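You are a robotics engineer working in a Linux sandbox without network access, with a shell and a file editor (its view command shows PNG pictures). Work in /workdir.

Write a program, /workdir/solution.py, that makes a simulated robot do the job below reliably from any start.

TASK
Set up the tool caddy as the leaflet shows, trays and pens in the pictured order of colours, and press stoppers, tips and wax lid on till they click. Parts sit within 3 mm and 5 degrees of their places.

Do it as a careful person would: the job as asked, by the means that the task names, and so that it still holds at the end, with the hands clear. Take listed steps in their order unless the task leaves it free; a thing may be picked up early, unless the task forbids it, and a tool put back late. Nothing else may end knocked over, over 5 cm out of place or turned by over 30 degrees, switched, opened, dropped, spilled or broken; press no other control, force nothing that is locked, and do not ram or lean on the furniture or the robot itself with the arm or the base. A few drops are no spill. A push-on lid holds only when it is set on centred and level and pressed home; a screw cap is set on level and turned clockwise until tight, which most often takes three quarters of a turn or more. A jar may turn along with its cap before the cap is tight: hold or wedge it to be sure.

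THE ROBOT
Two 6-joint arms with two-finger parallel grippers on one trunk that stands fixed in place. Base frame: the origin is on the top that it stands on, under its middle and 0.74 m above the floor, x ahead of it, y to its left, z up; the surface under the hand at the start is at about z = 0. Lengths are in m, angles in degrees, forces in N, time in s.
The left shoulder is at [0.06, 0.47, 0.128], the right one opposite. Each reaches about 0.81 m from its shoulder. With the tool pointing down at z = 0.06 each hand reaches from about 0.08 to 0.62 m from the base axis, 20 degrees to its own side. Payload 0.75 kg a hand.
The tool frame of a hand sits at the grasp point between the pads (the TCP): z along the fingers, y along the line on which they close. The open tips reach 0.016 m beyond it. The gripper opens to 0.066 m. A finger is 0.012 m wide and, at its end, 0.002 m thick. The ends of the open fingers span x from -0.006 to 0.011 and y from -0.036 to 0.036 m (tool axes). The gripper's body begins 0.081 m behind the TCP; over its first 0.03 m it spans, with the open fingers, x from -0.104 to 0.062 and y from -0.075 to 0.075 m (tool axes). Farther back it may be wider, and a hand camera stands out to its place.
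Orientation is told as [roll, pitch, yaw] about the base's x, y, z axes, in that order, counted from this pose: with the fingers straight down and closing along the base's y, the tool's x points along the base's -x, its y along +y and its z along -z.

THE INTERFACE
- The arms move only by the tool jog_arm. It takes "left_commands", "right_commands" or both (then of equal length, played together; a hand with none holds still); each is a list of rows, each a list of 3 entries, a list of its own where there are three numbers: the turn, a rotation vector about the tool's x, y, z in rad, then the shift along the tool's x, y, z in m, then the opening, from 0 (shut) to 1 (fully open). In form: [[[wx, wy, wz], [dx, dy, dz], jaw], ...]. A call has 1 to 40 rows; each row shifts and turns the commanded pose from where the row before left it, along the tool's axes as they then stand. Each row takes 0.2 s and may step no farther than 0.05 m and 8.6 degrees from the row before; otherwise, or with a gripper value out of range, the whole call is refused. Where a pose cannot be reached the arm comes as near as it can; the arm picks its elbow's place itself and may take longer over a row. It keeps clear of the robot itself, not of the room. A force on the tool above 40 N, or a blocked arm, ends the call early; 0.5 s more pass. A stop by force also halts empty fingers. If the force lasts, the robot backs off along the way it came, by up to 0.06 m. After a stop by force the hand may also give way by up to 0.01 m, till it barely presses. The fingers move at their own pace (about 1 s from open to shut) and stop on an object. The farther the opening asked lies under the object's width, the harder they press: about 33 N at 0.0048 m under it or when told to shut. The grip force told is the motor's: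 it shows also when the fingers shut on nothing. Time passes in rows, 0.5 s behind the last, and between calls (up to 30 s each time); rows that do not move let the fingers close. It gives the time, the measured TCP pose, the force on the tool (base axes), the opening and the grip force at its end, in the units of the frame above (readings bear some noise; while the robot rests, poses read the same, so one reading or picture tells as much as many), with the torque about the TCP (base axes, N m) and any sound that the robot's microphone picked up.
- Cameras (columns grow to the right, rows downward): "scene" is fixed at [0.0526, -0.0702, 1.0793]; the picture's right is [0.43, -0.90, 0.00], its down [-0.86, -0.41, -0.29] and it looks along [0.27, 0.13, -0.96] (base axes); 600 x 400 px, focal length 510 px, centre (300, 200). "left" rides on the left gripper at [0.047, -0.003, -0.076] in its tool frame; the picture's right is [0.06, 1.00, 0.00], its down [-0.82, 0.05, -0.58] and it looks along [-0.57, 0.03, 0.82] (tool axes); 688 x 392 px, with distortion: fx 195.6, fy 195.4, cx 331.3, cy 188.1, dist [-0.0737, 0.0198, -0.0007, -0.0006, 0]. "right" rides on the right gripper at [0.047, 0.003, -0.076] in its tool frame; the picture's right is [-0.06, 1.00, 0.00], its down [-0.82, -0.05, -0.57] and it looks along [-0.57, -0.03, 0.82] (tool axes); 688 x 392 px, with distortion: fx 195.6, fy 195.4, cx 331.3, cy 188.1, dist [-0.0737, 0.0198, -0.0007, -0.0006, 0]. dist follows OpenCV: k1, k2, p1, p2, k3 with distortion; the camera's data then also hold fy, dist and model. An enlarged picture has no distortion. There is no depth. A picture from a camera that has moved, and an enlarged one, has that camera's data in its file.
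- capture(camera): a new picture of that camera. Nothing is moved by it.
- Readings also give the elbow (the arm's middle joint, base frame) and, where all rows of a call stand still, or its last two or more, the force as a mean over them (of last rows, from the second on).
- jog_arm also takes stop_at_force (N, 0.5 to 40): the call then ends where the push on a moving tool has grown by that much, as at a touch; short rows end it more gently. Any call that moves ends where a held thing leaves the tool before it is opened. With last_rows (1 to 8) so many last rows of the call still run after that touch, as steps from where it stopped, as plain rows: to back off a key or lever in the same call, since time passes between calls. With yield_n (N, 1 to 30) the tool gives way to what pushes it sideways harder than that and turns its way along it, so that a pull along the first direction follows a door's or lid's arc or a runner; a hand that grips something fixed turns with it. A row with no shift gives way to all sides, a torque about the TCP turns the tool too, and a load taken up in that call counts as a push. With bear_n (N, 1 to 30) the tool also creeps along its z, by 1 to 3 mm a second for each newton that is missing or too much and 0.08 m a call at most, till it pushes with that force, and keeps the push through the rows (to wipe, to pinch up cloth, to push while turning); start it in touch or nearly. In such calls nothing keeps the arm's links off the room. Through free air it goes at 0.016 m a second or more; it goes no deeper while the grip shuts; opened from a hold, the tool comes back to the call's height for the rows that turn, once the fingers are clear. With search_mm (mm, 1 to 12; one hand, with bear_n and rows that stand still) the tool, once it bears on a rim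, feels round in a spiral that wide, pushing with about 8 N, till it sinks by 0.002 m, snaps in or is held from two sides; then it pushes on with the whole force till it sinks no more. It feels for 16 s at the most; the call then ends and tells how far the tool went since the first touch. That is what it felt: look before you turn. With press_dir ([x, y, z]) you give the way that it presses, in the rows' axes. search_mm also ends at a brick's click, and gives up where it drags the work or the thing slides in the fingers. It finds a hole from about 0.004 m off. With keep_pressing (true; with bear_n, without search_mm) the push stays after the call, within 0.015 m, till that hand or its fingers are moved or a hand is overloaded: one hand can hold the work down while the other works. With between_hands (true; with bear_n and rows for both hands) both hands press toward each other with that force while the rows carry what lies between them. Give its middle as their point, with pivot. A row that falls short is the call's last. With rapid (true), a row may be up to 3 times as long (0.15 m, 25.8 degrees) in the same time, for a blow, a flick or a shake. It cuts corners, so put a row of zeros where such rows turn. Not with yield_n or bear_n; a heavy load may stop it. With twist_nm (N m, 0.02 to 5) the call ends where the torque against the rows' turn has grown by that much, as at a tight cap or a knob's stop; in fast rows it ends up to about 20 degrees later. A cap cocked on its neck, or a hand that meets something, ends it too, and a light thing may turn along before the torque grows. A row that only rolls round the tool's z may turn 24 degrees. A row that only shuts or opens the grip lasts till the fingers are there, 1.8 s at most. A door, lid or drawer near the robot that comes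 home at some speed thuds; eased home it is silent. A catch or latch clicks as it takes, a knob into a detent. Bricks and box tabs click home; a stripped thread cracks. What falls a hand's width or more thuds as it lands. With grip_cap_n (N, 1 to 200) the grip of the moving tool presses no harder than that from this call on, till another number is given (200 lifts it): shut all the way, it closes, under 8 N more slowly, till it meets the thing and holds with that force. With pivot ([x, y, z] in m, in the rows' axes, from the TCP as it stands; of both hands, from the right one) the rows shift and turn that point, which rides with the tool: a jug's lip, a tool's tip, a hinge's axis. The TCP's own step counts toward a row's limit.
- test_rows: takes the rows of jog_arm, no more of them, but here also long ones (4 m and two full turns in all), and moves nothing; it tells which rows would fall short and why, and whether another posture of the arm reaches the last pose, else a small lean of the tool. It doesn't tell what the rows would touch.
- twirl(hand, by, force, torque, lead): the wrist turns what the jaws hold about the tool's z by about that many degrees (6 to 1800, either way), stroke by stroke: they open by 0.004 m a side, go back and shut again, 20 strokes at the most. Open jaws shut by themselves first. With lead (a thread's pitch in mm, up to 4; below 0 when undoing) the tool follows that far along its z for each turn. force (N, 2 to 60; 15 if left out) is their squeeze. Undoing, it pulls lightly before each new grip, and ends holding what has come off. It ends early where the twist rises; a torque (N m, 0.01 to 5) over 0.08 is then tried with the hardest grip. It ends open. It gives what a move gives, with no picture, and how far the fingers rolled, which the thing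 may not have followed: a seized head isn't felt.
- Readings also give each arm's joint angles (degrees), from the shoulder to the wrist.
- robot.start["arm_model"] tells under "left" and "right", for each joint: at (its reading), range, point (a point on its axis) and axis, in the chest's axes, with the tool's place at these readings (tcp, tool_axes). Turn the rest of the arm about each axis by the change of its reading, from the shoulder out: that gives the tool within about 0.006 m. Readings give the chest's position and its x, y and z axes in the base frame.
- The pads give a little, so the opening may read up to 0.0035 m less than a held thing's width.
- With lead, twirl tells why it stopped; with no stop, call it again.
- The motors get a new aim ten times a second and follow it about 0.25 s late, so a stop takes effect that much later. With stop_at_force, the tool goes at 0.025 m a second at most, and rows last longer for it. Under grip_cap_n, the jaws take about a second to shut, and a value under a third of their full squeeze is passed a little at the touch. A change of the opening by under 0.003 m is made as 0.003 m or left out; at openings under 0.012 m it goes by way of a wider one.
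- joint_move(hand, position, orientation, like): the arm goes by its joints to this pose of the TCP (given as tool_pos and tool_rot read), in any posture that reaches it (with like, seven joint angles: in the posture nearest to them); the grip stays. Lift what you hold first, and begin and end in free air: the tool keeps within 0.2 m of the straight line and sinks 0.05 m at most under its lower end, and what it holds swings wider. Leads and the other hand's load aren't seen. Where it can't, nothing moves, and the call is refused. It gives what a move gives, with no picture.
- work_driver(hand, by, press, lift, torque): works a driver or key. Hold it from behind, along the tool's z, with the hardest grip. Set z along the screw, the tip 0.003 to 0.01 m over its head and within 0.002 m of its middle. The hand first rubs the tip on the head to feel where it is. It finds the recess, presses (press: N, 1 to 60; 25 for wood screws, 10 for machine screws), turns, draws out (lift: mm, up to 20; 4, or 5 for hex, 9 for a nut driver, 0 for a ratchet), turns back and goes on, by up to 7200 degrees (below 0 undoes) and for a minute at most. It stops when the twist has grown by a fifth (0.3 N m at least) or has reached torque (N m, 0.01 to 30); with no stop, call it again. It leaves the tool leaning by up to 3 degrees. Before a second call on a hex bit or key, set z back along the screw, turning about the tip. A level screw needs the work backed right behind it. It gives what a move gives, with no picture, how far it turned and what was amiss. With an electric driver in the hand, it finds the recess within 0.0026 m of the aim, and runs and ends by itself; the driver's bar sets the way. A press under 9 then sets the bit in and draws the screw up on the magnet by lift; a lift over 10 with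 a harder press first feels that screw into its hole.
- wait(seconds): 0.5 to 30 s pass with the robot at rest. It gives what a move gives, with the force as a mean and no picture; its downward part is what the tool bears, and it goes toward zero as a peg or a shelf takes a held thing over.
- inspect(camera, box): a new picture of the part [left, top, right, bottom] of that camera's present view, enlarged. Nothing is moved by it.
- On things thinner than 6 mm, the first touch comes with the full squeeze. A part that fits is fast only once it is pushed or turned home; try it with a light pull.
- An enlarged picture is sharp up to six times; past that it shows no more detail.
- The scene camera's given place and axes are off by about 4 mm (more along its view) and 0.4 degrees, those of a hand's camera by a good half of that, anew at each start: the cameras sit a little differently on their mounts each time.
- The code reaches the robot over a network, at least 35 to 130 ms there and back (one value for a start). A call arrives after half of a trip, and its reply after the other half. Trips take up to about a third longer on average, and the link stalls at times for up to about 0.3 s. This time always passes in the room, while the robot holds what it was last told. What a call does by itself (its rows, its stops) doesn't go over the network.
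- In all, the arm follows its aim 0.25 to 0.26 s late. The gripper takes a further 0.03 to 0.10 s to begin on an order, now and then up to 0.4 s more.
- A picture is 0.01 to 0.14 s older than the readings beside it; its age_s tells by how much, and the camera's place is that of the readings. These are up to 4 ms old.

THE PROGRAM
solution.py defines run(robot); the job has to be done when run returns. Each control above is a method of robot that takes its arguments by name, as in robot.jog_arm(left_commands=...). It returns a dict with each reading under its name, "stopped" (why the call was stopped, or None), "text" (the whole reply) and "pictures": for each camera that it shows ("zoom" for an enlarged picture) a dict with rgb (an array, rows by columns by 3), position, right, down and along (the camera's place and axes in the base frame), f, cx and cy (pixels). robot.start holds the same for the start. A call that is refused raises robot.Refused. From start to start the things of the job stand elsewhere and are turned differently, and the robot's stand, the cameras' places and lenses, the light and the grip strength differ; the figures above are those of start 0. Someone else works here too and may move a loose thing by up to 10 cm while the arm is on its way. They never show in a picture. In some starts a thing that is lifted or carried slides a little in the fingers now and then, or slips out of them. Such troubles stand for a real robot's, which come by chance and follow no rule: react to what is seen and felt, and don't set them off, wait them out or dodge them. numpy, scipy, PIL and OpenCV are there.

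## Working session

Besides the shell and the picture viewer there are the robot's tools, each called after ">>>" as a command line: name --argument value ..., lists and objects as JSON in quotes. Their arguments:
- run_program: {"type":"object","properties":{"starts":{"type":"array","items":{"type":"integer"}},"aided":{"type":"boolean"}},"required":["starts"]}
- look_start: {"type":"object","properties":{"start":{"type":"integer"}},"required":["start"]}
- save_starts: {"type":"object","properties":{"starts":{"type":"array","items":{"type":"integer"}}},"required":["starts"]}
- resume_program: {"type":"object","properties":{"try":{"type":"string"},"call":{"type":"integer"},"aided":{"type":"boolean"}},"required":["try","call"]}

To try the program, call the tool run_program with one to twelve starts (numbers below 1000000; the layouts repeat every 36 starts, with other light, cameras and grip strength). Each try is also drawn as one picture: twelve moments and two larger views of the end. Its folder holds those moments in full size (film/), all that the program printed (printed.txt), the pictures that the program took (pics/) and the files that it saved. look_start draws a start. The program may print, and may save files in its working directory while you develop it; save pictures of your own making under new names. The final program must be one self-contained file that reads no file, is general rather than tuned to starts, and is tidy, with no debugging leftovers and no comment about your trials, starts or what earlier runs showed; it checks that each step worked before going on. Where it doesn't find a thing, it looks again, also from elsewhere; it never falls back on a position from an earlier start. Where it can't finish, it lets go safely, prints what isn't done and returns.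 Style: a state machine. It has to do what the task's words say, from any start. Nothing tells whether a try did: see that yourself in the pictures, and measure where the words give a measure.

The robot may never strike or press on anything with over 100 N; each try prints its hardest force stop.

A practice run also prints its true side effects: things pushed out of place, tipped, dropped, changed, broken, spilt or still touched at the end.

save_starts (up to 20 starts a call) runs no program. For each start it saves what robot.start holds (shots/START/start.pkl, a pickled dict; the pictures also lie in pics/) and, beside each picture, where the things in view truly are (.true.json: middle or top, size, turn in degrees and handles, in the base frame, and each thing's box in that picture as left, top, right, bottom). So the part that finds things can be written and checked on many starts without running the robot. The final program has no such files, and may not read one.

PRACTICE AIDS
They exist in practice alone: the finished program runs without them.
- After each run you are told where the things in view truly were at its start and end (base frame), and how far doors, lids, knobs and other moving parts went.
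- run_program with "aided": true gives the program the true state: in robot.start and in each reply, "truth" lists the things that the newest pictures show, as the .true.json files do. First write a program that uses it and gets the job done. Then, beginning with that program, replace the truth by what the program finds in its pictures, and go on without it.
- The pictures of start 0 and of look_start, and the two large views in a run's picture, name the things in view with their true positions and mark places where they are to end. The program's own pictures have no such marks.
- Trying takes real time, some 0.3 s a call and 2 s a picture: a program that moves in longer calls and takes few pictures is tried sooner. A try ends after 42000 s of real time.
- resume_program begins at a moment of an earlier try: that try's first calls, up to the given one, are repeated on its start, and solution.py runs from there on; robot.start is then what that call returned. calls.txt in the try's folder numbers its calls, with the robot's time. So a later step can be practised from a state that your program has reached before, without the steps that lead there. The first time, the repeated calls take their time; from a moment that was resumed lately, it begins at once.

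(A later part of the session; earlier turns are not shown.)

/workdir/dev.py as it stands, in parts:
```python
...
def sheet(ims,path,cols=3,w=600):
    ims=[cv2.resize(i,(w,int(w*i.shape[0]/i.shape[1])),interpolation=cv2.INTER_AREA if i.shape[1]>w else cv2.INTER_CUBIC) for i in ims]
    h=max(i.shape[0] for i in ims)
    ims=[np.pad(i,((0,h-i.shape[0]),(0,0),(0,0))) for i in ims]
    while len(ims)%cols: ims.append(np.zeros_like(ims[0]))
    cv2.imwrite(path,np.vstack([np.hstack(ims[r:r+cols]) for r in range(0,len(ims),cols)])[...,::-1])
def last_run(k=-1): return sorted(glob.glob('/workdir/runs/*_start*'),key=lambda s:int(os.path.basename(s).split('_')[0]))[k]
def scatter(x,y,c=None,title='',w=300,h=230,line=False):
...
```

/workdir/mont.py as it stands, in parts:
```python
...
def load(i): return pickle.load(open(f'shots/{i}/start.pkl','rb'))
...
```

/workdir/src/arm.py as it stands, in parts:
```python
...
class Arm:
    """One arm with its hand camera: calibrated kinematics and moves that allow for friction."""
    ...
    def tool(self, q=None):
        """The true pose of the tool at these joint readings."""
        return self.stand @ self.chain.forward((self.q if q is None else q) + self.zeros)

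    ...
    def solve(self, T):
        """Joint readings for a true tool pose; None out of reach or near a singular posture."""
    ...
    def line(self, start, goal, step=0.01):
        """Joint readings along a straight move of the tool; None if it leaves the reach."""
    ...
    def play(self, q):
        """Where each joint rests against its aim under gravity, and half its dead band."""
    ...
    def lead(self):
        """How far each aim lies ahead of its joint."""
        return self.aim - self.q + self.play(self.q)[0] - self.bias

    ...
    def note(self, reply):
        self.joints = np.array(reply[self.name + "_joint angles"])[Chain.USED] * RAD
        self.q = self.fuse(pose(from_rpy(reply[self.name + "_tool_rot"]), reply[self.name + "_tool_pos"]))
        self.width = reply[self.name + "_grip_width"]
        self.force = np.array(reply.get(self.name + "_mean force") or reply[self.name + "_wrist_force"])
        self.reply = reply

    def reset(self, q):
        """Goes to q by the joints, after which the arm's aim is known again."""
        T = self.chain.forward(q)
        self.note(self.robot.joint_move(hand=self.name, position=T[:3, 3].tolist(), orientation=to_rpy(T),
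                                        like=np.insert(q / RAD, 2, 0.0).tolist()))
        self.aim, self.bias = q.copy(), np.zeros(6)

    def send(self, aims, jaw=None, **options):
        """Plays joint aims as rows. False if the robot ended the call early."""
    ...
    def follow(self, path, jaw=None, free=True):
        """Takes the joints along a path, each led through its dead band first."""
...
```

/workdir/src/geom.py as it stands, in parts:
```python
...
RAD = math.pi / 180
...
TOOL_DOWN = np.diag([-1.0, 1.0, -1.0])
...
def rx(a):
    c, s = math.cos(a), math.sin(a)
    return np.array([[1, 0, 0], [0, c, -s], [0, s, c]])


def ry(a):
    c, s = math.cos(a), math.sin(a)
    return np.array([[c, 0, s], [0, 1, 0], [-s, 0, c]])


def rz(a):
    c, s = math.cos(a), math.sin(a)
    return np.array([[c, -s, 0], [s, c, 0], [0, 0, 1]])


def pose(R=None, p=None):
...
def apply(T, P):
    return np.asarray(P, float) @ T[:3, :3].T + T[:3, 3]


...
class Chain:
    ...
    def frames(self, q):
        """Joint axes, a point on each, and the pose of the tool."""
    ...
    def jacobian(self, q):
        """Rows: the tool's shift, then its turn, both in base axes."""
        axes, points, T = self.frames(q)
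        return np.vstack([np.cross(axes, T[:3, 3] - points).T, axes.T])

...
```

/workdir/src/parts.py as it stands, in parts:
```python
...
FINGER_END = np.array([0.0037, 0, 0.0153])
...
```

View /workdir/v/a.png

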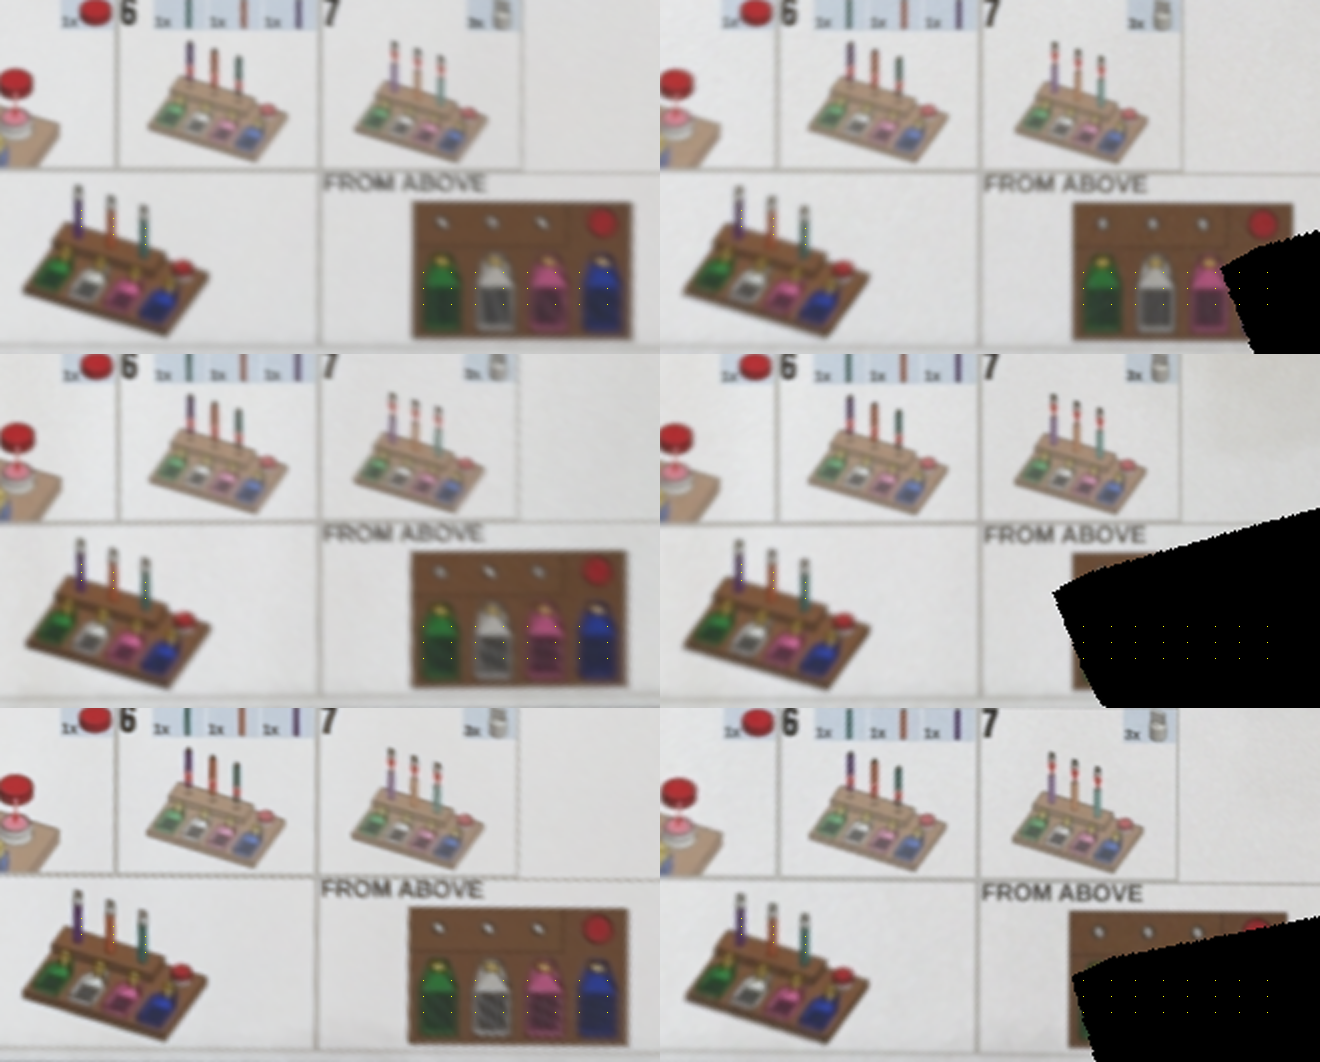

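```bash
cd /workdir && cat > solution.py <<'E'
import sys,time; sys.path.insert(0,'/workdir')
from dev import *
from arm import *
def run(robot):
    a=Arm(robot,'left'); log=[]
    def show(tag):
        r=a.reply; T=a.tool(); J=a.chain.jacobian(a.q); w=np.r_[a.force,r['left_ft_torque']]
        log.append((tag,a.q.copy(),a.aim.copy(),w,a.play(a.q)))
        print(tag,(T[:3,3]*1000).round(1),'F',a.force,'tau',(J.T@w).round(2),'lead',(a.lead()/RAD).round(2),r['stopped'] or '')
    P=lambda z,x=0.54,y=0.42: pose(TOOL_DOWN,[x,y,z])
    a.reset(a.solve(P(0.12))); a.follow(a.line(a.tool(),P(0.045)),0.0); a.send([a.aim]*3); show('top')
    for z in (30,20,15,10,5,0,-10,-20,-30,-45):
        q=a.solve(P(z/1000)); sag,band=a.play(q); way=np.sign(q-a.solve(P(z/1000+0.005)))
        ok=a.send([q-sag+band*way]*3); show(f'z{z}')
        if not ok: break
    print(a.reply['text'])
    a.reset(a.solve(P(0.08))) if not ok else a.send([a.solve(P(0.05))]*2)
    a.follow(a.line(a.tool(),P(0.025))); show('again')
    for n in (5,12,22):
        a.note(robot.jog_arm(left_commands=[[[0,0,0],[0,0,0],0.0]]*15,bear_n=n)); show(f'bear{n}'); print(a.reply['text'][:400].replace('\n',' | ') if n==5 else a.reply['t'])
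    a.note(robot.jog_arm(left_commands=[[[0,0,0],[0,0,0],0.0]]*3)); show('rest')
    a.note(robot.jog_arm(left_commands=[[[0,0,0],[0,0,-0.01],0.0]]*1+[[[0,0,0],[0,0,0],0.0]]*2)); show('up10')
    a.note(robot.jog_arm(left_commands=[[[0,0,0],[0,0,-0.02],0.0]]*1+[[[0,0,0],[0,0,0],0.0]]*2)); show('up30')
    a.note(robot.jog_arm(left_commands=[[[0,0,0],[0,0,-0.04],0.0]]*3)); show('up')
    pickle.dump(log,open('log.pkl','wb'))
E
```

```text
(no output)
```

>>> run_program --starts '[0]'

```text
start 0: the program ran to its end; ended at 32 s after 19 calls; force stops 1, the hardest at 49 N; side effects: none; picture: runs/015_start0/film.png
truly, at the start (base frame, m): tool caddy middle [0.334, 0.005, 0.017], turned -91.0 degrees; spouted tray middle [0.258, 0.269, 0.009], turned 154.0 degrees; spouted tray middle [0.12, 0.113, 0.009], turned -9.0 degrees; spouted tray middle [0.379, 0.41, 0.009], turned 52.0 degrees; spouted tray middle [0.469, 0.205, 0.009], turned 5.0 degrees; resin pen middle [0.252, -0.351, 0.019], turned -80.0 degrees; resin pen middle [0.236, -0.255, 0.019], turned -80.0 degrees; resin pen middle [0.244, -0.304, 0.019], turned -80.0 degrees; wax pot middle [0.193, -0.163, 0.011], turned 42.0 degrees; spout stopper middle [0.385, 0.303, 0.005], turned 79.0 degrees; spout stopper middle [0.155, 0.299, 0.005], turned -133.0 degrees; spout stopper middle [0.546, 0.283, 0.005], turned -39.0 degrees; spout stopper middle [0.395, 0.175, 0.005], turned 30.0 degrees; placer tip middle [0.362, -0.171, 0.007], turned 131.0 degrees; placer tip middle [0.355, -0.292, 0.007], turned -114.0 degrees; placer tip middle [0.359, -0.443, 0.007], turned 107.0 degrees
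truly, at the end (base frame, m): tool caddy middle [0.334, 0.005, 0.017], turned -91.0 degrees; spouted tray middle [0.258, 0.269, 0.009], turned 154.0 degrees; spouted tray middle [0.12, 0.113, 0.009], turned -9.0 degrees; spouted tray middle [0.379, 0.41, 0.009], turned 52.0 degrees; spouted tray middle [0.469, 0.205, 0.009], turned 5.0 degrees; resin pen middle [0.252, -0.351, 0.019], turned -80.0 degrees; resin pen middle [0.236, -0.255, 0.019], turned -80.0 degrees; resin pen middle [0.244, -0.304, 0.019], turned -80.0 degrees; wax pot middle [0.193, -0.163, 0.011], turned 42.0 degrees; spout stopper middle [0.385, 0.303, 0.005], turned 79.0 degrees; spout stopper middle [0.155, 0.299, 0.005], turned -133.0 degrees; spout stopper middle [0.546, 0.283, 0.005], turned -39.0 degrees; spout stopper middle [0.395, 0.175, 0.005], turned 30.0 degrees; placer tip middle [0.362, -0.171, 0.007], turned 131.0 degrees; placer tip middle [0.355, -0.292, 0.007], turned -114.0 degrees; placer tip middle [0.359, -0.443, 0.007], turned 107.0 degrees
5403, 0.4219, 0.0164]
left_tool_rot: [0.1, -0.7, 0.0]
left_wrist_force: [-4.0, 0.9, -0.2]
left_mean force: [-14.67, 1.34, 37.34]
left_ft_torque: [0.05, -0.22, -0.1]
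left_grip_width: 0.0
left_grip_force: 0.1
left_joint angles: [5.8, 32.5, 0.0, 83.8, -0.2, 63.1, 5.8]
left_elbow: [0.27, 0.4489, 0.349]
right_tool_pos: [0.2832, -0.0625, 0.2576]
right_tool_rot: [-0.7, 0.5, 0.0]
right_wrist_force: [0.6, 0.9, 0.7]
right_mean force: [0.0, 0.73, 1.57]
right_ft_torque: [-0.12, 0.0, -0.03]
right_grip_width: 0.0659
right_grip_force: 0.0
right_joint angles: [61.2, 24.6, 0.0, 49.7, 0.2, 106.6, 61.2]
right_elbow: [0.146, -0.313, 0.3759]
left joints allow a turn about the tool's z of: [180.0, -170.0]
chest position: [-0.0001, 0.0, 0.1281]
chest axes: [[1.0, -0.0001, 0.0], [0.0001, 1.0, 0.0], [0.0, 0.0, 1.0]]
stops so far: 1, the hardest at 49 N
stopped in row 3 (left hand): the force on the tool passed its limit at 49 N (the readings are from after the stop); the commanded pose is now the measured one
again [540.8 419.2  24.5] F [ 2.5 -0.2  4.2] tau [-0.05 -2.13 -1.8   0.04 -0.35  0.02] lead [ 0.11  1.    0.57 -0.04 -0.21  0.19] 
bear5 [540.6 419.   16.1] F [1.17 0.17 8.43] tau [-0.12 -4.04 -2.49 -0.02 -0.07 -0.02] lead [ 0.06  0.39 -0.12  0.03  1.2   0.18] 
t: 19.9 | left_tool_pos: [0.5405, 0.419, 0.0161] | left_tool_rot: [-0.1, -0.2, 0.0] | left_wrist_force: [3.1, -0.3, 8.3] | left_mean force: [1.17, 0.17, 8.43] | left_ft_torque: [-0.03, 0.17, -0.02] | left_grip_width: 0.0 | left_grip_force: 0.1 | left_joint angles: [6.0, 32.9, 0.0, 83.1, 0.1, 63.8, 5.9] | left_elbow: [0.272, 0.448, 0.348] | right_tool_pos: [0.2831, -0.0625, 0.2576] | right_tool_rot: [-0.7, 0.5, 0.0] | rig
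bear12 [540.6 418.9  16. ] F [-2.64  0.21 14.25] tau [ 0.06 -6.54 -2.92  0.04  0.57 -0.03] lead [ 0.05  0.43 -0.19  0.03  1.3   0.18] 
23.5
bear22 [540.5 418.9  16. ] F [-6.42  0.88 23.38] tau [-0.11 -9.93 -3.54  0.02  1.9   0.01] lead [ 0.05  0.56 -0.44  0.03  1.61  0.18] 
27.2
rest [540.5 418.9  16. ] F [-6.12  0.81 24.18] tau [ -0.05 -10.36  -3.86   0.01   1.84  -0.03] lead [ 0.05  0.56 -0.44  0.03  1.61  0.18] 
up10 [540.6 419.   16.1] F [-5.47  1.09 11.52] tau [-0.26 -5.04 -1.37 -0.06  1.    0.01] lead [ 0.06  0.57 -0.43  0.04  1.61  0.18] 
up30 [534.  419.6  18.2] F [-5.42  1.13 -2.68] tau [-0.25  1.71  2.35 -0.1   0.91 -0.01] lead [ 0.05  0.56  0.01  0.03 -1.02  0.18] 
up [537.5 419.8 130.1] F [-1.8 -0.2 -4.6] tau [0.14 2.07 1.61 0.12 0.18 0.05] lead [  0.11   5.9   13.23   0.06 -20.3    0.18]
```

```bash
cd /workdir && head -14 runs/015_start0/printed.txt; sed -n 1,22p runs/015_start0/calls.txt | cut -c1-200
```

```text
top [542.7 420.7  45.1] F [ 2.46 -0.42  3.15] tau [ 0.05 -1.54 -1.46  0.1  -0.31  0.03] lead [-0.1   0.89  0.81 -0.13 -0.38 -0.29] 
z30 [541.4 420.8  30.9] F [2.78 0.14 3.31] tau [-0.19 -1.69 -1.62 -0.05 -0.38 -0.01] lead [ 0.15  1.23  0.38 -0.1   0.03  0.15] 
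z20 [540.3 420.8  20.2] F [ 2.68 -0.15  3.29] tau [-0.09 -1.69 -1.59  0.05 -0.36  0.03] lead [ 0.14  1.36 -0.   -0.11  0.26  0.14] 
z15 [540.7 420.8  16.3] F [ 1.25 -0.05  5.28] tau [-0.07 -2.49 -1.64  0.04 -0.06  0.03] lead [ 0.14  1.36  0.23 -0.1  -0.02  0.01] 
z10 [540.7 420.8  16.2] F [-1.39  0.04 15.73] tau [ 0.07 -6.98 -3.33  0.05  0.73 -0.02] lead [ 0.14  1.8   0.48 -0.1  -0.66  0.29] 
z5 [540.6 420.8  16.1] F [-3.86  0.5  22.3 ] tau [-0.07 -9.72 -4.12  0.02  1.36  0.02] lead [ 0.14  2.34  0.55 -0.1  -1.16  0.01] 
z0 [540.5 420.8  16.1] F [-12.1    1.43  27.34] tau [ -0.09 -11.52  -3.03   0.01   2.71   0.  ] lead [ 0.14  2.9   0.62 -0.1  -1.64  0.15] 
z-10 [540.3 421.9  16.4] F [-14.67   1.34  37.34] tau [  0.16 -16.6   -5.44  -0.1    2.65  -0.1 ] lead [ 0.16  3.01  0.48  0.2  -1.57  0.14] stopped in row 3 (left hand): the force on the tool passed its limit at 49 N (the readings are from after the stop); the commanded pose is now the measured one
t: 13.5
left_tool_pos: [0.5403, 0.4219, 0.0164]
left_tool_rot: [0.1, -0.7, 0.0]
left_wrist_force: [-4.0, 0.9, -0.2]
left_mean force: [-14.67, 1.34, 37.34]
left_ft_torque: [0.05, -0.22, -0.1]
1 1.5 s joint_move
2 3.7 s jog_arm
3 5.0 s jog_arm
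4 6.2 s jog_arm
5 7.5 s jog_arm
6 8.7 s jog_arm
7 10.0 s jog_arm
8 11.2 s jog_arm
9 12.5 s jog_arm
10 13.5 s jog_arm
11 14.6 s joint_move
12 16.2 s jog_arm
13 19.9 s jog_arm
14 23.5 s jog_arm
15 27.2 s jog_arm
16 28.4 s jog_arm
17 29.7 s jog_arm
18 31.1 s jog_arm
19 32.4 s jog_arm
```

```bash
cd /workdir && cat > solution.py <<'E'
import sys,time; sys.path.insert(0,'/workdir')
from dev import *
from arm import *
def run(robot):
    a=Arm(robot,'left'); log=[]; rng=np.random.default_rng(0)
    K=np.array([300,330,330,90,90,60.])
    def show(tag):
        r=a.reply; T=a.tool(); J=a.chain.jacobian(a.q); w=np.r_[a.force,r['left_ft_torque']]
        log.append((tag,a.q.copy(),a.aim.copy(),w,a.play(a.q),J,apply(T,FINGER_END)))
    for n,(R,x,y) in enumerate([(TOOL_DOWN,0.54,0.42),(rx(40*RAD)@rz(90*RAD)@TOOL_DOWN,0.50,0.52),(ry(-40*RAD)@TOOL_DOWN,0.56,0.40)]):
        P=lambda z: pose(R,np.array([x,y,z])-R@FINGER_END)
        a.reset(a.solve(P(0.14))); a.follow(a.line(a.tool(),P(0.03)),0.0); a.send([a.aim]*3); show(f'{n}top')
        f0=a.force.copy()
        for z in range(27,-30,-3):
            a.follow([a.solve(P(z/1000))]*3,free=False); show(f'{n}down')
            if a.force[2]-f0[2]>2.5: break
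        base=a.aim.copy(); axes,pts,T=a.chain.frames(a.q); Jp=np.cross(axes,apply(T,FINGER_END)-pts)
        def push(F,tag):
            ok=a.send([base+Jp@np.array(F,float)/K]*3); show(f'{n}{tag}'); return ok
        for f in (3,6,10,15,20,15,10,6,3,0,3,6,10,14): push([0,0,-f],'z')
        for k in range(14): push([rng.uniform(-5,5),rng.uniform(-5,5),-14],'lat')
        push([0,0,0],'z'); a.follow([a.solve(P(0.05)),a.solve(P(0.14))])
    pickle.dump(log,open('log.pkl','wb'))
E
```

```text
(no output)
```

>>> run_program --starts '[0]'

```text
start 0: the program crashed; ended at 120 s after 90 calls; force stops 0; side effects: none; picture: runs/016_start0/film.png
truly, at the start (base frame, m): tool caddy middle [0.334, 0.005, 0.017], turned -91.0 degrees; spouted tray middle [0.258, 0.269, 0.009], turned 154.0 degrees; spouted tray middle [0.12, 0.113, 0.009], turned -9.0 degrees; spouted tray middle [0.379, 0.41, 0.009], turned 52.0 degrees; spouted tray middle [0.469, 0.205, 0.009], turned 5.0 degrees; resin pen middle [0.252, -0.351, 0.019], turned -80.0 degrees; resin pen middle [0.236, -0.255, 0.019], turned -80.0 degrees; resin pen middle [0.244, -0.304, 0.019], turned -80.0 degrees; wax pot middle [0.193, -0.163, 0.011], turned 42.0 degrees; spout stopper middle [0.385, 0.303, 0.005], turned 79.0 degrees; spout stopper middle [0.155, 0.299, 0.005], turned -133.0 degrees; spout stopper middle [0.546, 0.283, 0.005], turned -39.0 degrees; spout stopper middle [0.395, 0.175, 0.005], turned 30.0 degrees; placer tip middle [0.362, -0.171, 0.007], turned 131.0 degrees; placer tip middle [0.355, -0.292, 0.007], turned -114.0 degrees; placer tip middle [0.359, -0.443, 0.007], turned 107.0 degrees
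truly, at the end (base frame, m): tool caddy middle [0.334, 0.005, 0.017], turned -91.0 degrees; spouted tray middle [0.258, 0.269, 0.009], turned 154.0 degrees; spouted tray middle [0.12, 0.113, 0.009], turned -9.0 degrees; spouted tray middle [0.379, 0.41, 0.009], turned 52.0 degrees; spouted tray middle [0.469, 0.205, 0.009], turned 5.0 degrees; resin pen middle [0.252, -0.351, 0.019], turned -80.0 degrees; resin pen middle [0.236, -0.255, 0.019], turned -80.0 degrees; resin pen middle [0.244, -0.304, 0.019], turned -80.0 degrees; wax pot middle [0.193, -0.163, 0.011], turned 42.0 degrees; spout stopper middle [0.385, 0.303, 0.005], turned 79.0 degrees; spout stopper middle [0.155, 0.299, 0.005], turned -133.0 degrees; spout stopper middle [0.546, 0.283, 0.005], turned -39.0 degrees; spout stopper middle [0.395, 0.175, 0.005], turned 30.0 degrees; placer tip middle [0.362, -0.171, 0.007], turned 131.0 degrees; placer tip middle [0.355, -0.292, 0.007], turned -114.0 degrees; placer tip middle [0.359, -0.443, 0.007], turned 107.0 degrees
Traceback (most recent call last):
  File "solution.py", line 12, in run
    a.reset(a.solve(P(0.14))); a.follow(a.line(a.tool(),P(0.03)),0.0); a.send([a.aim]*3); show(f'{n}top')
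                               ~~~~~~~~^^^^^^^^^^^^^^^^^^^^^^^^^^^^^^
  File "/workdir/src/arm.py", line 133, in follow
    for q in path:
             ^^^^
TypeError: 'NoneType' object is not iterable
```

```bash
cd /workdir && cat > t6.py <<'E'
from dev import *
log=pickle.load(open(last_run()+'/log.pkl','rb')); ims=[]
for j in range(6):
    x=[(l[2]-l[1]+l[4][0])[j]/RAD for l in log]; y=[-(l[5].T@l[3])[j] for l in log]
    ims.append(scatter(x,y,[int(l[0][0]) for l in log],f'j{j+1} tau vs lead',400,300))
sheet(ims,'v/a.png',3,400)
for l in log:
    if l[0][1:]=='z' and l[0][0]!='2': print(l[0],(l[6]*1000).round(1),l[3][:3].round(1))
E
python t6.py
```

```text
Traceback (most recent call last):
  File "/workdir/t6.py", line 2, in <module>
    log=pickle.load(open(last_run()+'/log.pkl','rb')); ims=[]
                    ~~~~^^^^^^^^^^^^^^^^^^^^^^^^^^^^
FileNotFoundError: [Errno 2] No such file or directory: '/workdir/runs/016_start0/log.pkl'
```

View /workdir/v/a.png

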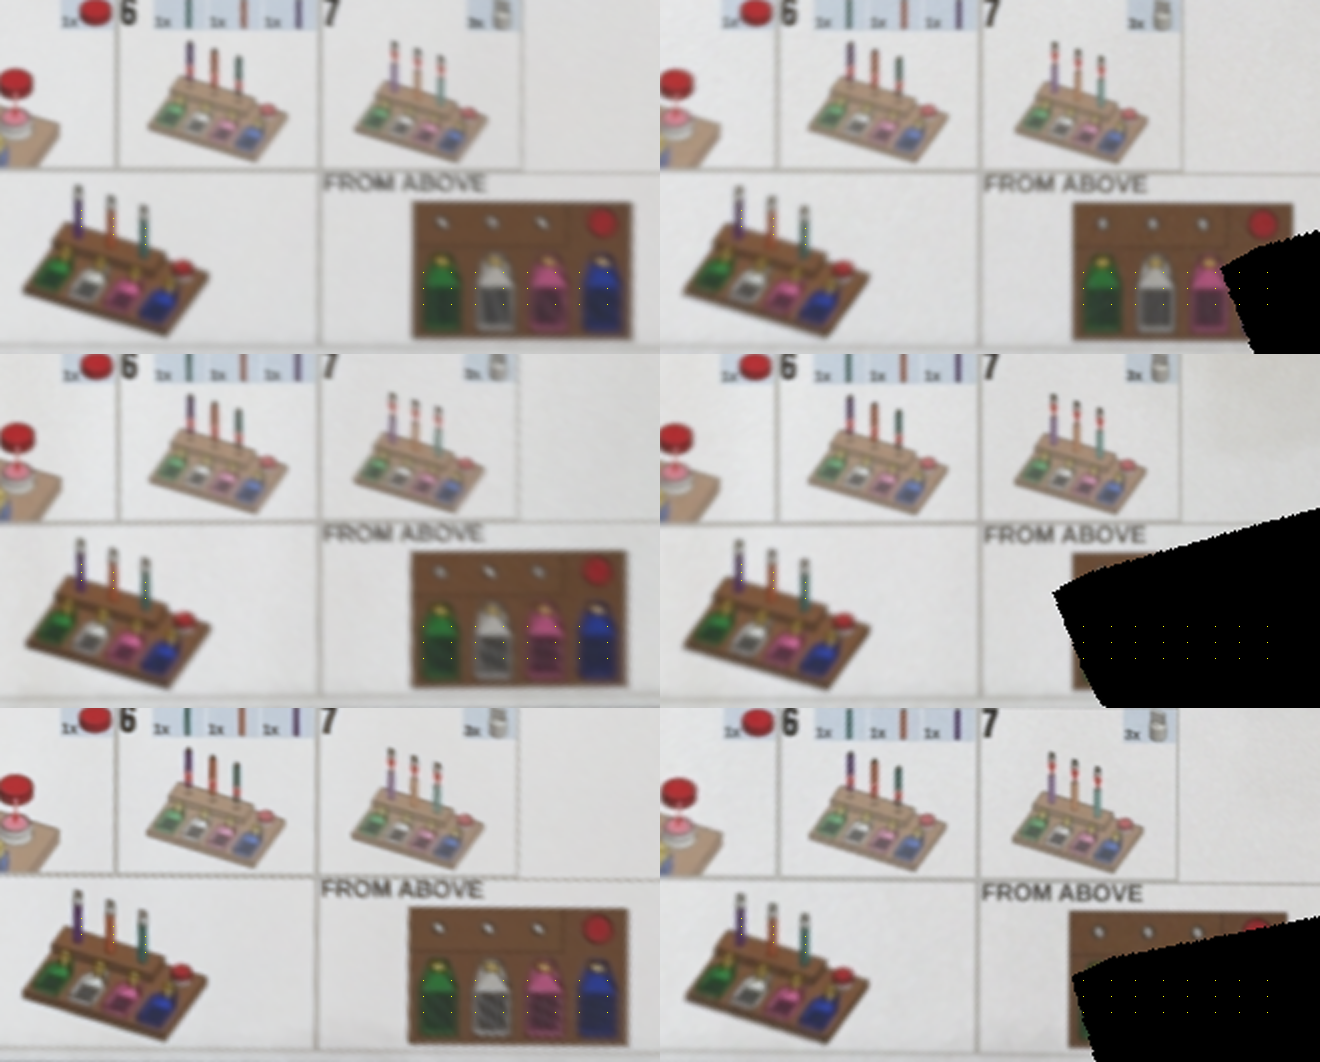

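```bash
cd /workdir && sed -i 's/(ry(-40\*RAD)@TOOL_DOWN,0.56,0.40)/(ry(35*RAD)@TOOL_DOWN,0.28,0.38)/; s/^    pickle.dump/        pickle.dump/' solution.py
```

```text
(no output)
```

>>> run_program --starts '[0]'

```text
start 0: the program ran to its end; ended at 173 s after 130 calls; force stops 0; side effects: none; picture: runs/017_start0/film.png
truly, at the start (base frame, m): tool caddy middle [0.334, 0.005, 0.017], turned -91.0 degrees; spouted tray middle [0.258, 0.269, 0.009], turned 154.0 degrees; spouted tray middle [0.12, 0.113, 0.009], turned -9.0 degrees; spouted tray middle [0.379, 0.41, 0.009], turned 52.0 degrees; spouted tray middle [0.469, 0.205, 0.009], turned 5.0 degrees; resin pen middle [0.252, -0.351, 0.019], turned -80.0 degrees; resin pen middle [0.236, -0.255, 0.019], turned -80.0 degrees; resin pen middle [0.244, -0.304, 0.019], turned -80.0 degrees; wax pot middle [0.193, -0.163, 0.011], turned 42.0 degrees; spout stopper middle [0.385, 0.303, 0.005], turned 79.0 degrees; spout stopper middle [0.155, 0.299, 0.005], turned -133.0 degrees; spout stopper middle [0.546, 0.283, 0.005], turned -39.0 degrees; spout stopper middle [0.395, 0.175, 0.005], turned 30.0 degrees; placer tip middle [0.362, -0.171, 0.007], turned 131.0 degrees; placer tip middle [0.355, -0.292, 0.007], turned -114.0 degrees; placer tip middle [0.359, -0.443, 0.007], turned 107.0 degrees
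truly, at the end (base frame, m): tool caddy middle [0.334, 0.005, 0.017], turned -91.0 degrees; spouted tray middle [0.258, 0.269, 0.009], turned 154.0 degrees; spouted tray middle [0.12, 0.113, 0.009], turned -9.0 degrees; spouted tray middle [0.379, 0.41, 0.009], turned 52.0 degrees; spouted tray middle [0.469, 0.205, 0.009], turned 5.0 degrees; resin pen middle [0.252, -0.351, 0.019], turned -80.0 degrees; resin pen middle [0.236, -0.255, 0.019], turned -80.0 degrees; resin pen middle [0.244, -0.304, 0.019], turned -80.0 degrees; wax pot middle [0.193, -0.163, 0.011], turned 42.0 degrees; spout stopper middle [0.385, 0.303, 0.005], turned 79.0 degrees; spout stopper middle [0.155, 0.299, 0.005], turned -133.0 degrees; spout stopper middle [0.546, 0.283, 0.005], turned -39.0 degrees; spout stopper middle [0.395, 0.175, 0.005], turned 30.0 degrees; placer tip middle [0.362, -0.171, 0.007], turned 131.0 degrees; placer tip middle [0.355, -0.292, 0.007], turned -114.0 degrees; placer tip middle [0.359, -0.443, 0.007], turned 107.0 degrees
```

```bash
cd /workdir && python t6.py
```

```text
0z [541.4 419.8   0.9] [ 5.7 -1.3 14.3]
0z [541.3 419.8   0.9] [ 0.6 -1.4 14. ]
0z [541.3 419.8   0.9] [-1.8 -0.4 14.5]
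0z [541.3 419.8   1. ] [-0.2 -1.2 15.7]
0z [541.2 419.8   0.9] [-2.4 -0.9 19.4]
0z [541.3 419.8   0.9] [-2.1 -1.1 18.3]
0z [541.3 419.8   0.9] [-4.4  0.4 16. ]
0z [541.3 419.8   1. ] [-8.7  0.3 10.7]
0z [541.3 419.8   1. ] [ 0.9 -0.4 11.1]
0z [541.3 419.8   1. ] [-8.  -0.   4.7]
0z [541.3 419.8   1. ] [-2.  -0.8  7.8]
0z [541.3 419.8   0.9] [ 2.1 -1.1 12.7]
0z [541.3 419.8   0.9] [ 5.6 -1.7 17.8]
0z [541.3 419.8   0.9] [-1.8 -0.4 16.8]
0z [541.4 419.8   0.8] [-3.8 -0.4 12.8]
1z [499.6 520.2  -0.7] [-6.7 -1.8 11.3]
1z [499.5 520.3  -0.8] [-2.7 -2.9 13.6]
1z [499.5 520.3  -0.8] [-5.8 -2.  17.2]
1z [499.4 520.3  -0.9] [-3.6 -3.2 23.1]
1z [499.5 520.4  -1. ] [-2.  -5.4 29.2]
1z [499.5 520.3  -0.9] [-5.8 -2.1 24.5]
1z [499.5 520.3  -0.9] [-8.8 -2.3 20.8]
1z [499.6 520.4  -0.8] [-10.7  -0.6  15. ]
1z [499.6 520.4  -0.8] [-8.2 -1.5 13.5]
1z [499.5 520.3  -0.7] [-11.2   0.4   9.8]
1z [499.5 520.3  -0.7] [-3.6 -1.9 10.4]
1z [499.6 520.4  -0.8] [-1.6 -3.3 15.8]
1z [499.6 520.4  -0.8] [-3.2 -2.5 17.4]
1z [499.6 520.4  -0.8] [-5.  -1.6 18.5]
1z [499.6 520.3  -0.7] [-10.7  -0.4   9.9]
```

View /workdir/v/a.png

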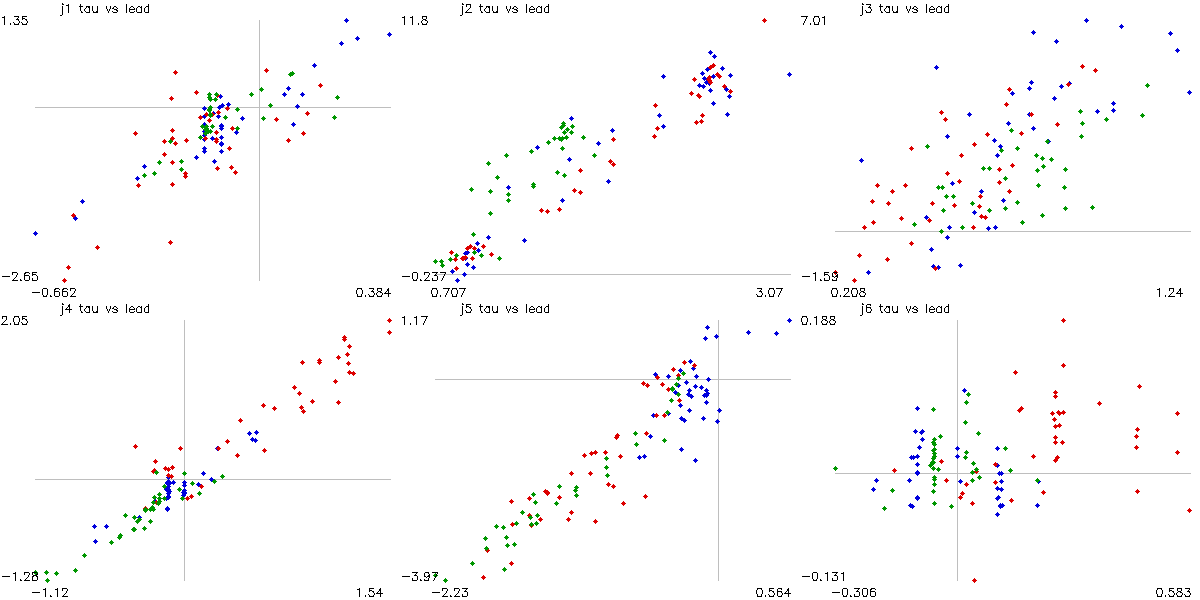

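```bash
cd /workdir && python - <<'E'
from dev import *
log=pickle.load(open(last_run()+'/log.pkl','rb'))
for l in log:
    if l[0][0]=='0' and 'lat' not in l[0]: print(l[0],(l[6]*1000).round(1),l[3][:3].round(1),((l[2]-l[1]+l[4][0])/RAD).round(2)[[1,2,4]],(-(l[5].T@l[3])).round(2)[[1,2,4]])
E
```

```text
0top [541.4 421.   30.1] [ 2.7 -0.6  3.5] [ 1.06  0.55 -0.22] [1.73 1.61 0.34]
0down [540.3 420.2  26.3] [-4.8  0.9  0.1] [ 0.85  0.31 -0.  ] [-0.24 -1.35 -0.84]
0down [540.9 420.   25.4] [-1.5  0.1  1. ] [ 0.96  0.54 -0.24] [ 0.36 -0.19 -0.3 ]
0down [540.7 419.9  21.6] [-0.2 -0.5  2.3] [ 0.91  0.48 -0.18] [ 0.99  0.48 -0.14]
0down [541.1 419.6  19.5] [-1.1  0.5  1.9] [ 0.91  0.66 -0.34] [ 0.77  0.12 -0.27]
0down [540.6 419.9  15.7] [-4.6  0.5  0.7] [ 0.91  0.51 -0.26] [ 0.   -1.17 -0.81]
0down [541.4 419.7  14.4] [ 1.1 -0.2  3.1] [ 0.99  0.7  -0.39] [1.45 1.04 0.05]
0down [540.6 419.8   9.8] [-3.3  0.6  1.6] [ 0.93  0.49 -0.23] [ 0.48 -0.59 -0.62]
0down [540.7 419.6   6.3] [-4.8  0.3  1. ] [ 0.83  0.57 -0.29] [ 0.15 -1.12 -0.79]
0down [541.  419.6   4. ] [-1.7 -1.6  2.5] [ 0.92  0.54 -0.21] [ 1.02  0.15 -0.34]
0down [541.4 419.5   2. ] [ 0.1 -1.1  2.5] [ 1.    0.62 -0.25] [ 1.12  0.63 -0.07]
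0down [541.4 419.7   1. ] [ 1.3 -0.4  8.4] [ 1.2   0.68 -0.5 ] [4.06 2.53 0.09]
0z [541.4 419.8   0.9] [ 5.7 -1.3 14.3] [ 1.62  0.5  -0.1 ] [7.25 5.44 0.81]
0z [541.3 419.8   0.9] [ 0.6 -1.4 14. ] [ 1.89  0.6  -0.08] [ 6.72  3.88 -0.01]
0z [541.3 419.8   0.9] [-1.8 -0.4 14.5] [ 2.23  0.79 -0.08] [ 6.91  3.4  -0.28]
0z [541.3 419.8   1. ] [-0.2 -1.2 15.7] [ 2.66  1.02 -0.09] [ 7.42  4.03 -0.22]
0z [541.2 419.8   0.9] [-2.4 -0.9 19.4] [ 3.07  1.24 -0.11] [ 9.29  4.63 -0.33]
0z [541.3 419.8   0.9] [-2.1 -1.1 18.3] [ 2.65  1.02 -0.09] [ 8.61  4.24 -0.46]
0z [541.3 419.8   0.9] [-4.4  0.4 16. ] [ 2.21  0.83 -0.12] [ 7.37  2.97 -0.78]
0z [541.3 419.8   1. ] [-8.7  0.3 10.7] [ 1.87  0.68 -0.18] [ 4.34  0.16 -1.61]
0z [541.3 419.8   1. ] [ 0.9 -0.4 11.1] [ 1.6   0.54 -0.17] [5.34 3.15 0.05]
0z [541.3 419.8   1. ] [-8.  -0.   4.7] [ 1.3   0.5  -0.29] [ 1.59 -1.15 -1.4 ]
0z [541.3 419.8   1. ] [-2.  -0.8  7.8] [ 1.55  0.64 -0.29] [ 3.43  1.34 -0.53]
0z [541.3 419.8   0.9] [ 2.1 -1.1 12.7] [ 1.8   0.77 -0.29] [6.12 3.88 0.16]
0z [541.3 419.8   0.9] [ 5.6 -1.7 17.8] [ 2.23  0.79 -0.08] [9.19 6.6  1.03]
0z [541.3 419.8   0.9] [-1.8 -0.4 16.8] [ 2.57  0.97 -0.09] [ 7.96  3.97 -0.33]
0z [541.4 419.8   0.8] [-3.8 -0.4 12.8] [1.39 0.29 0.01] [ 5.93  2.37 -0.62]
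```

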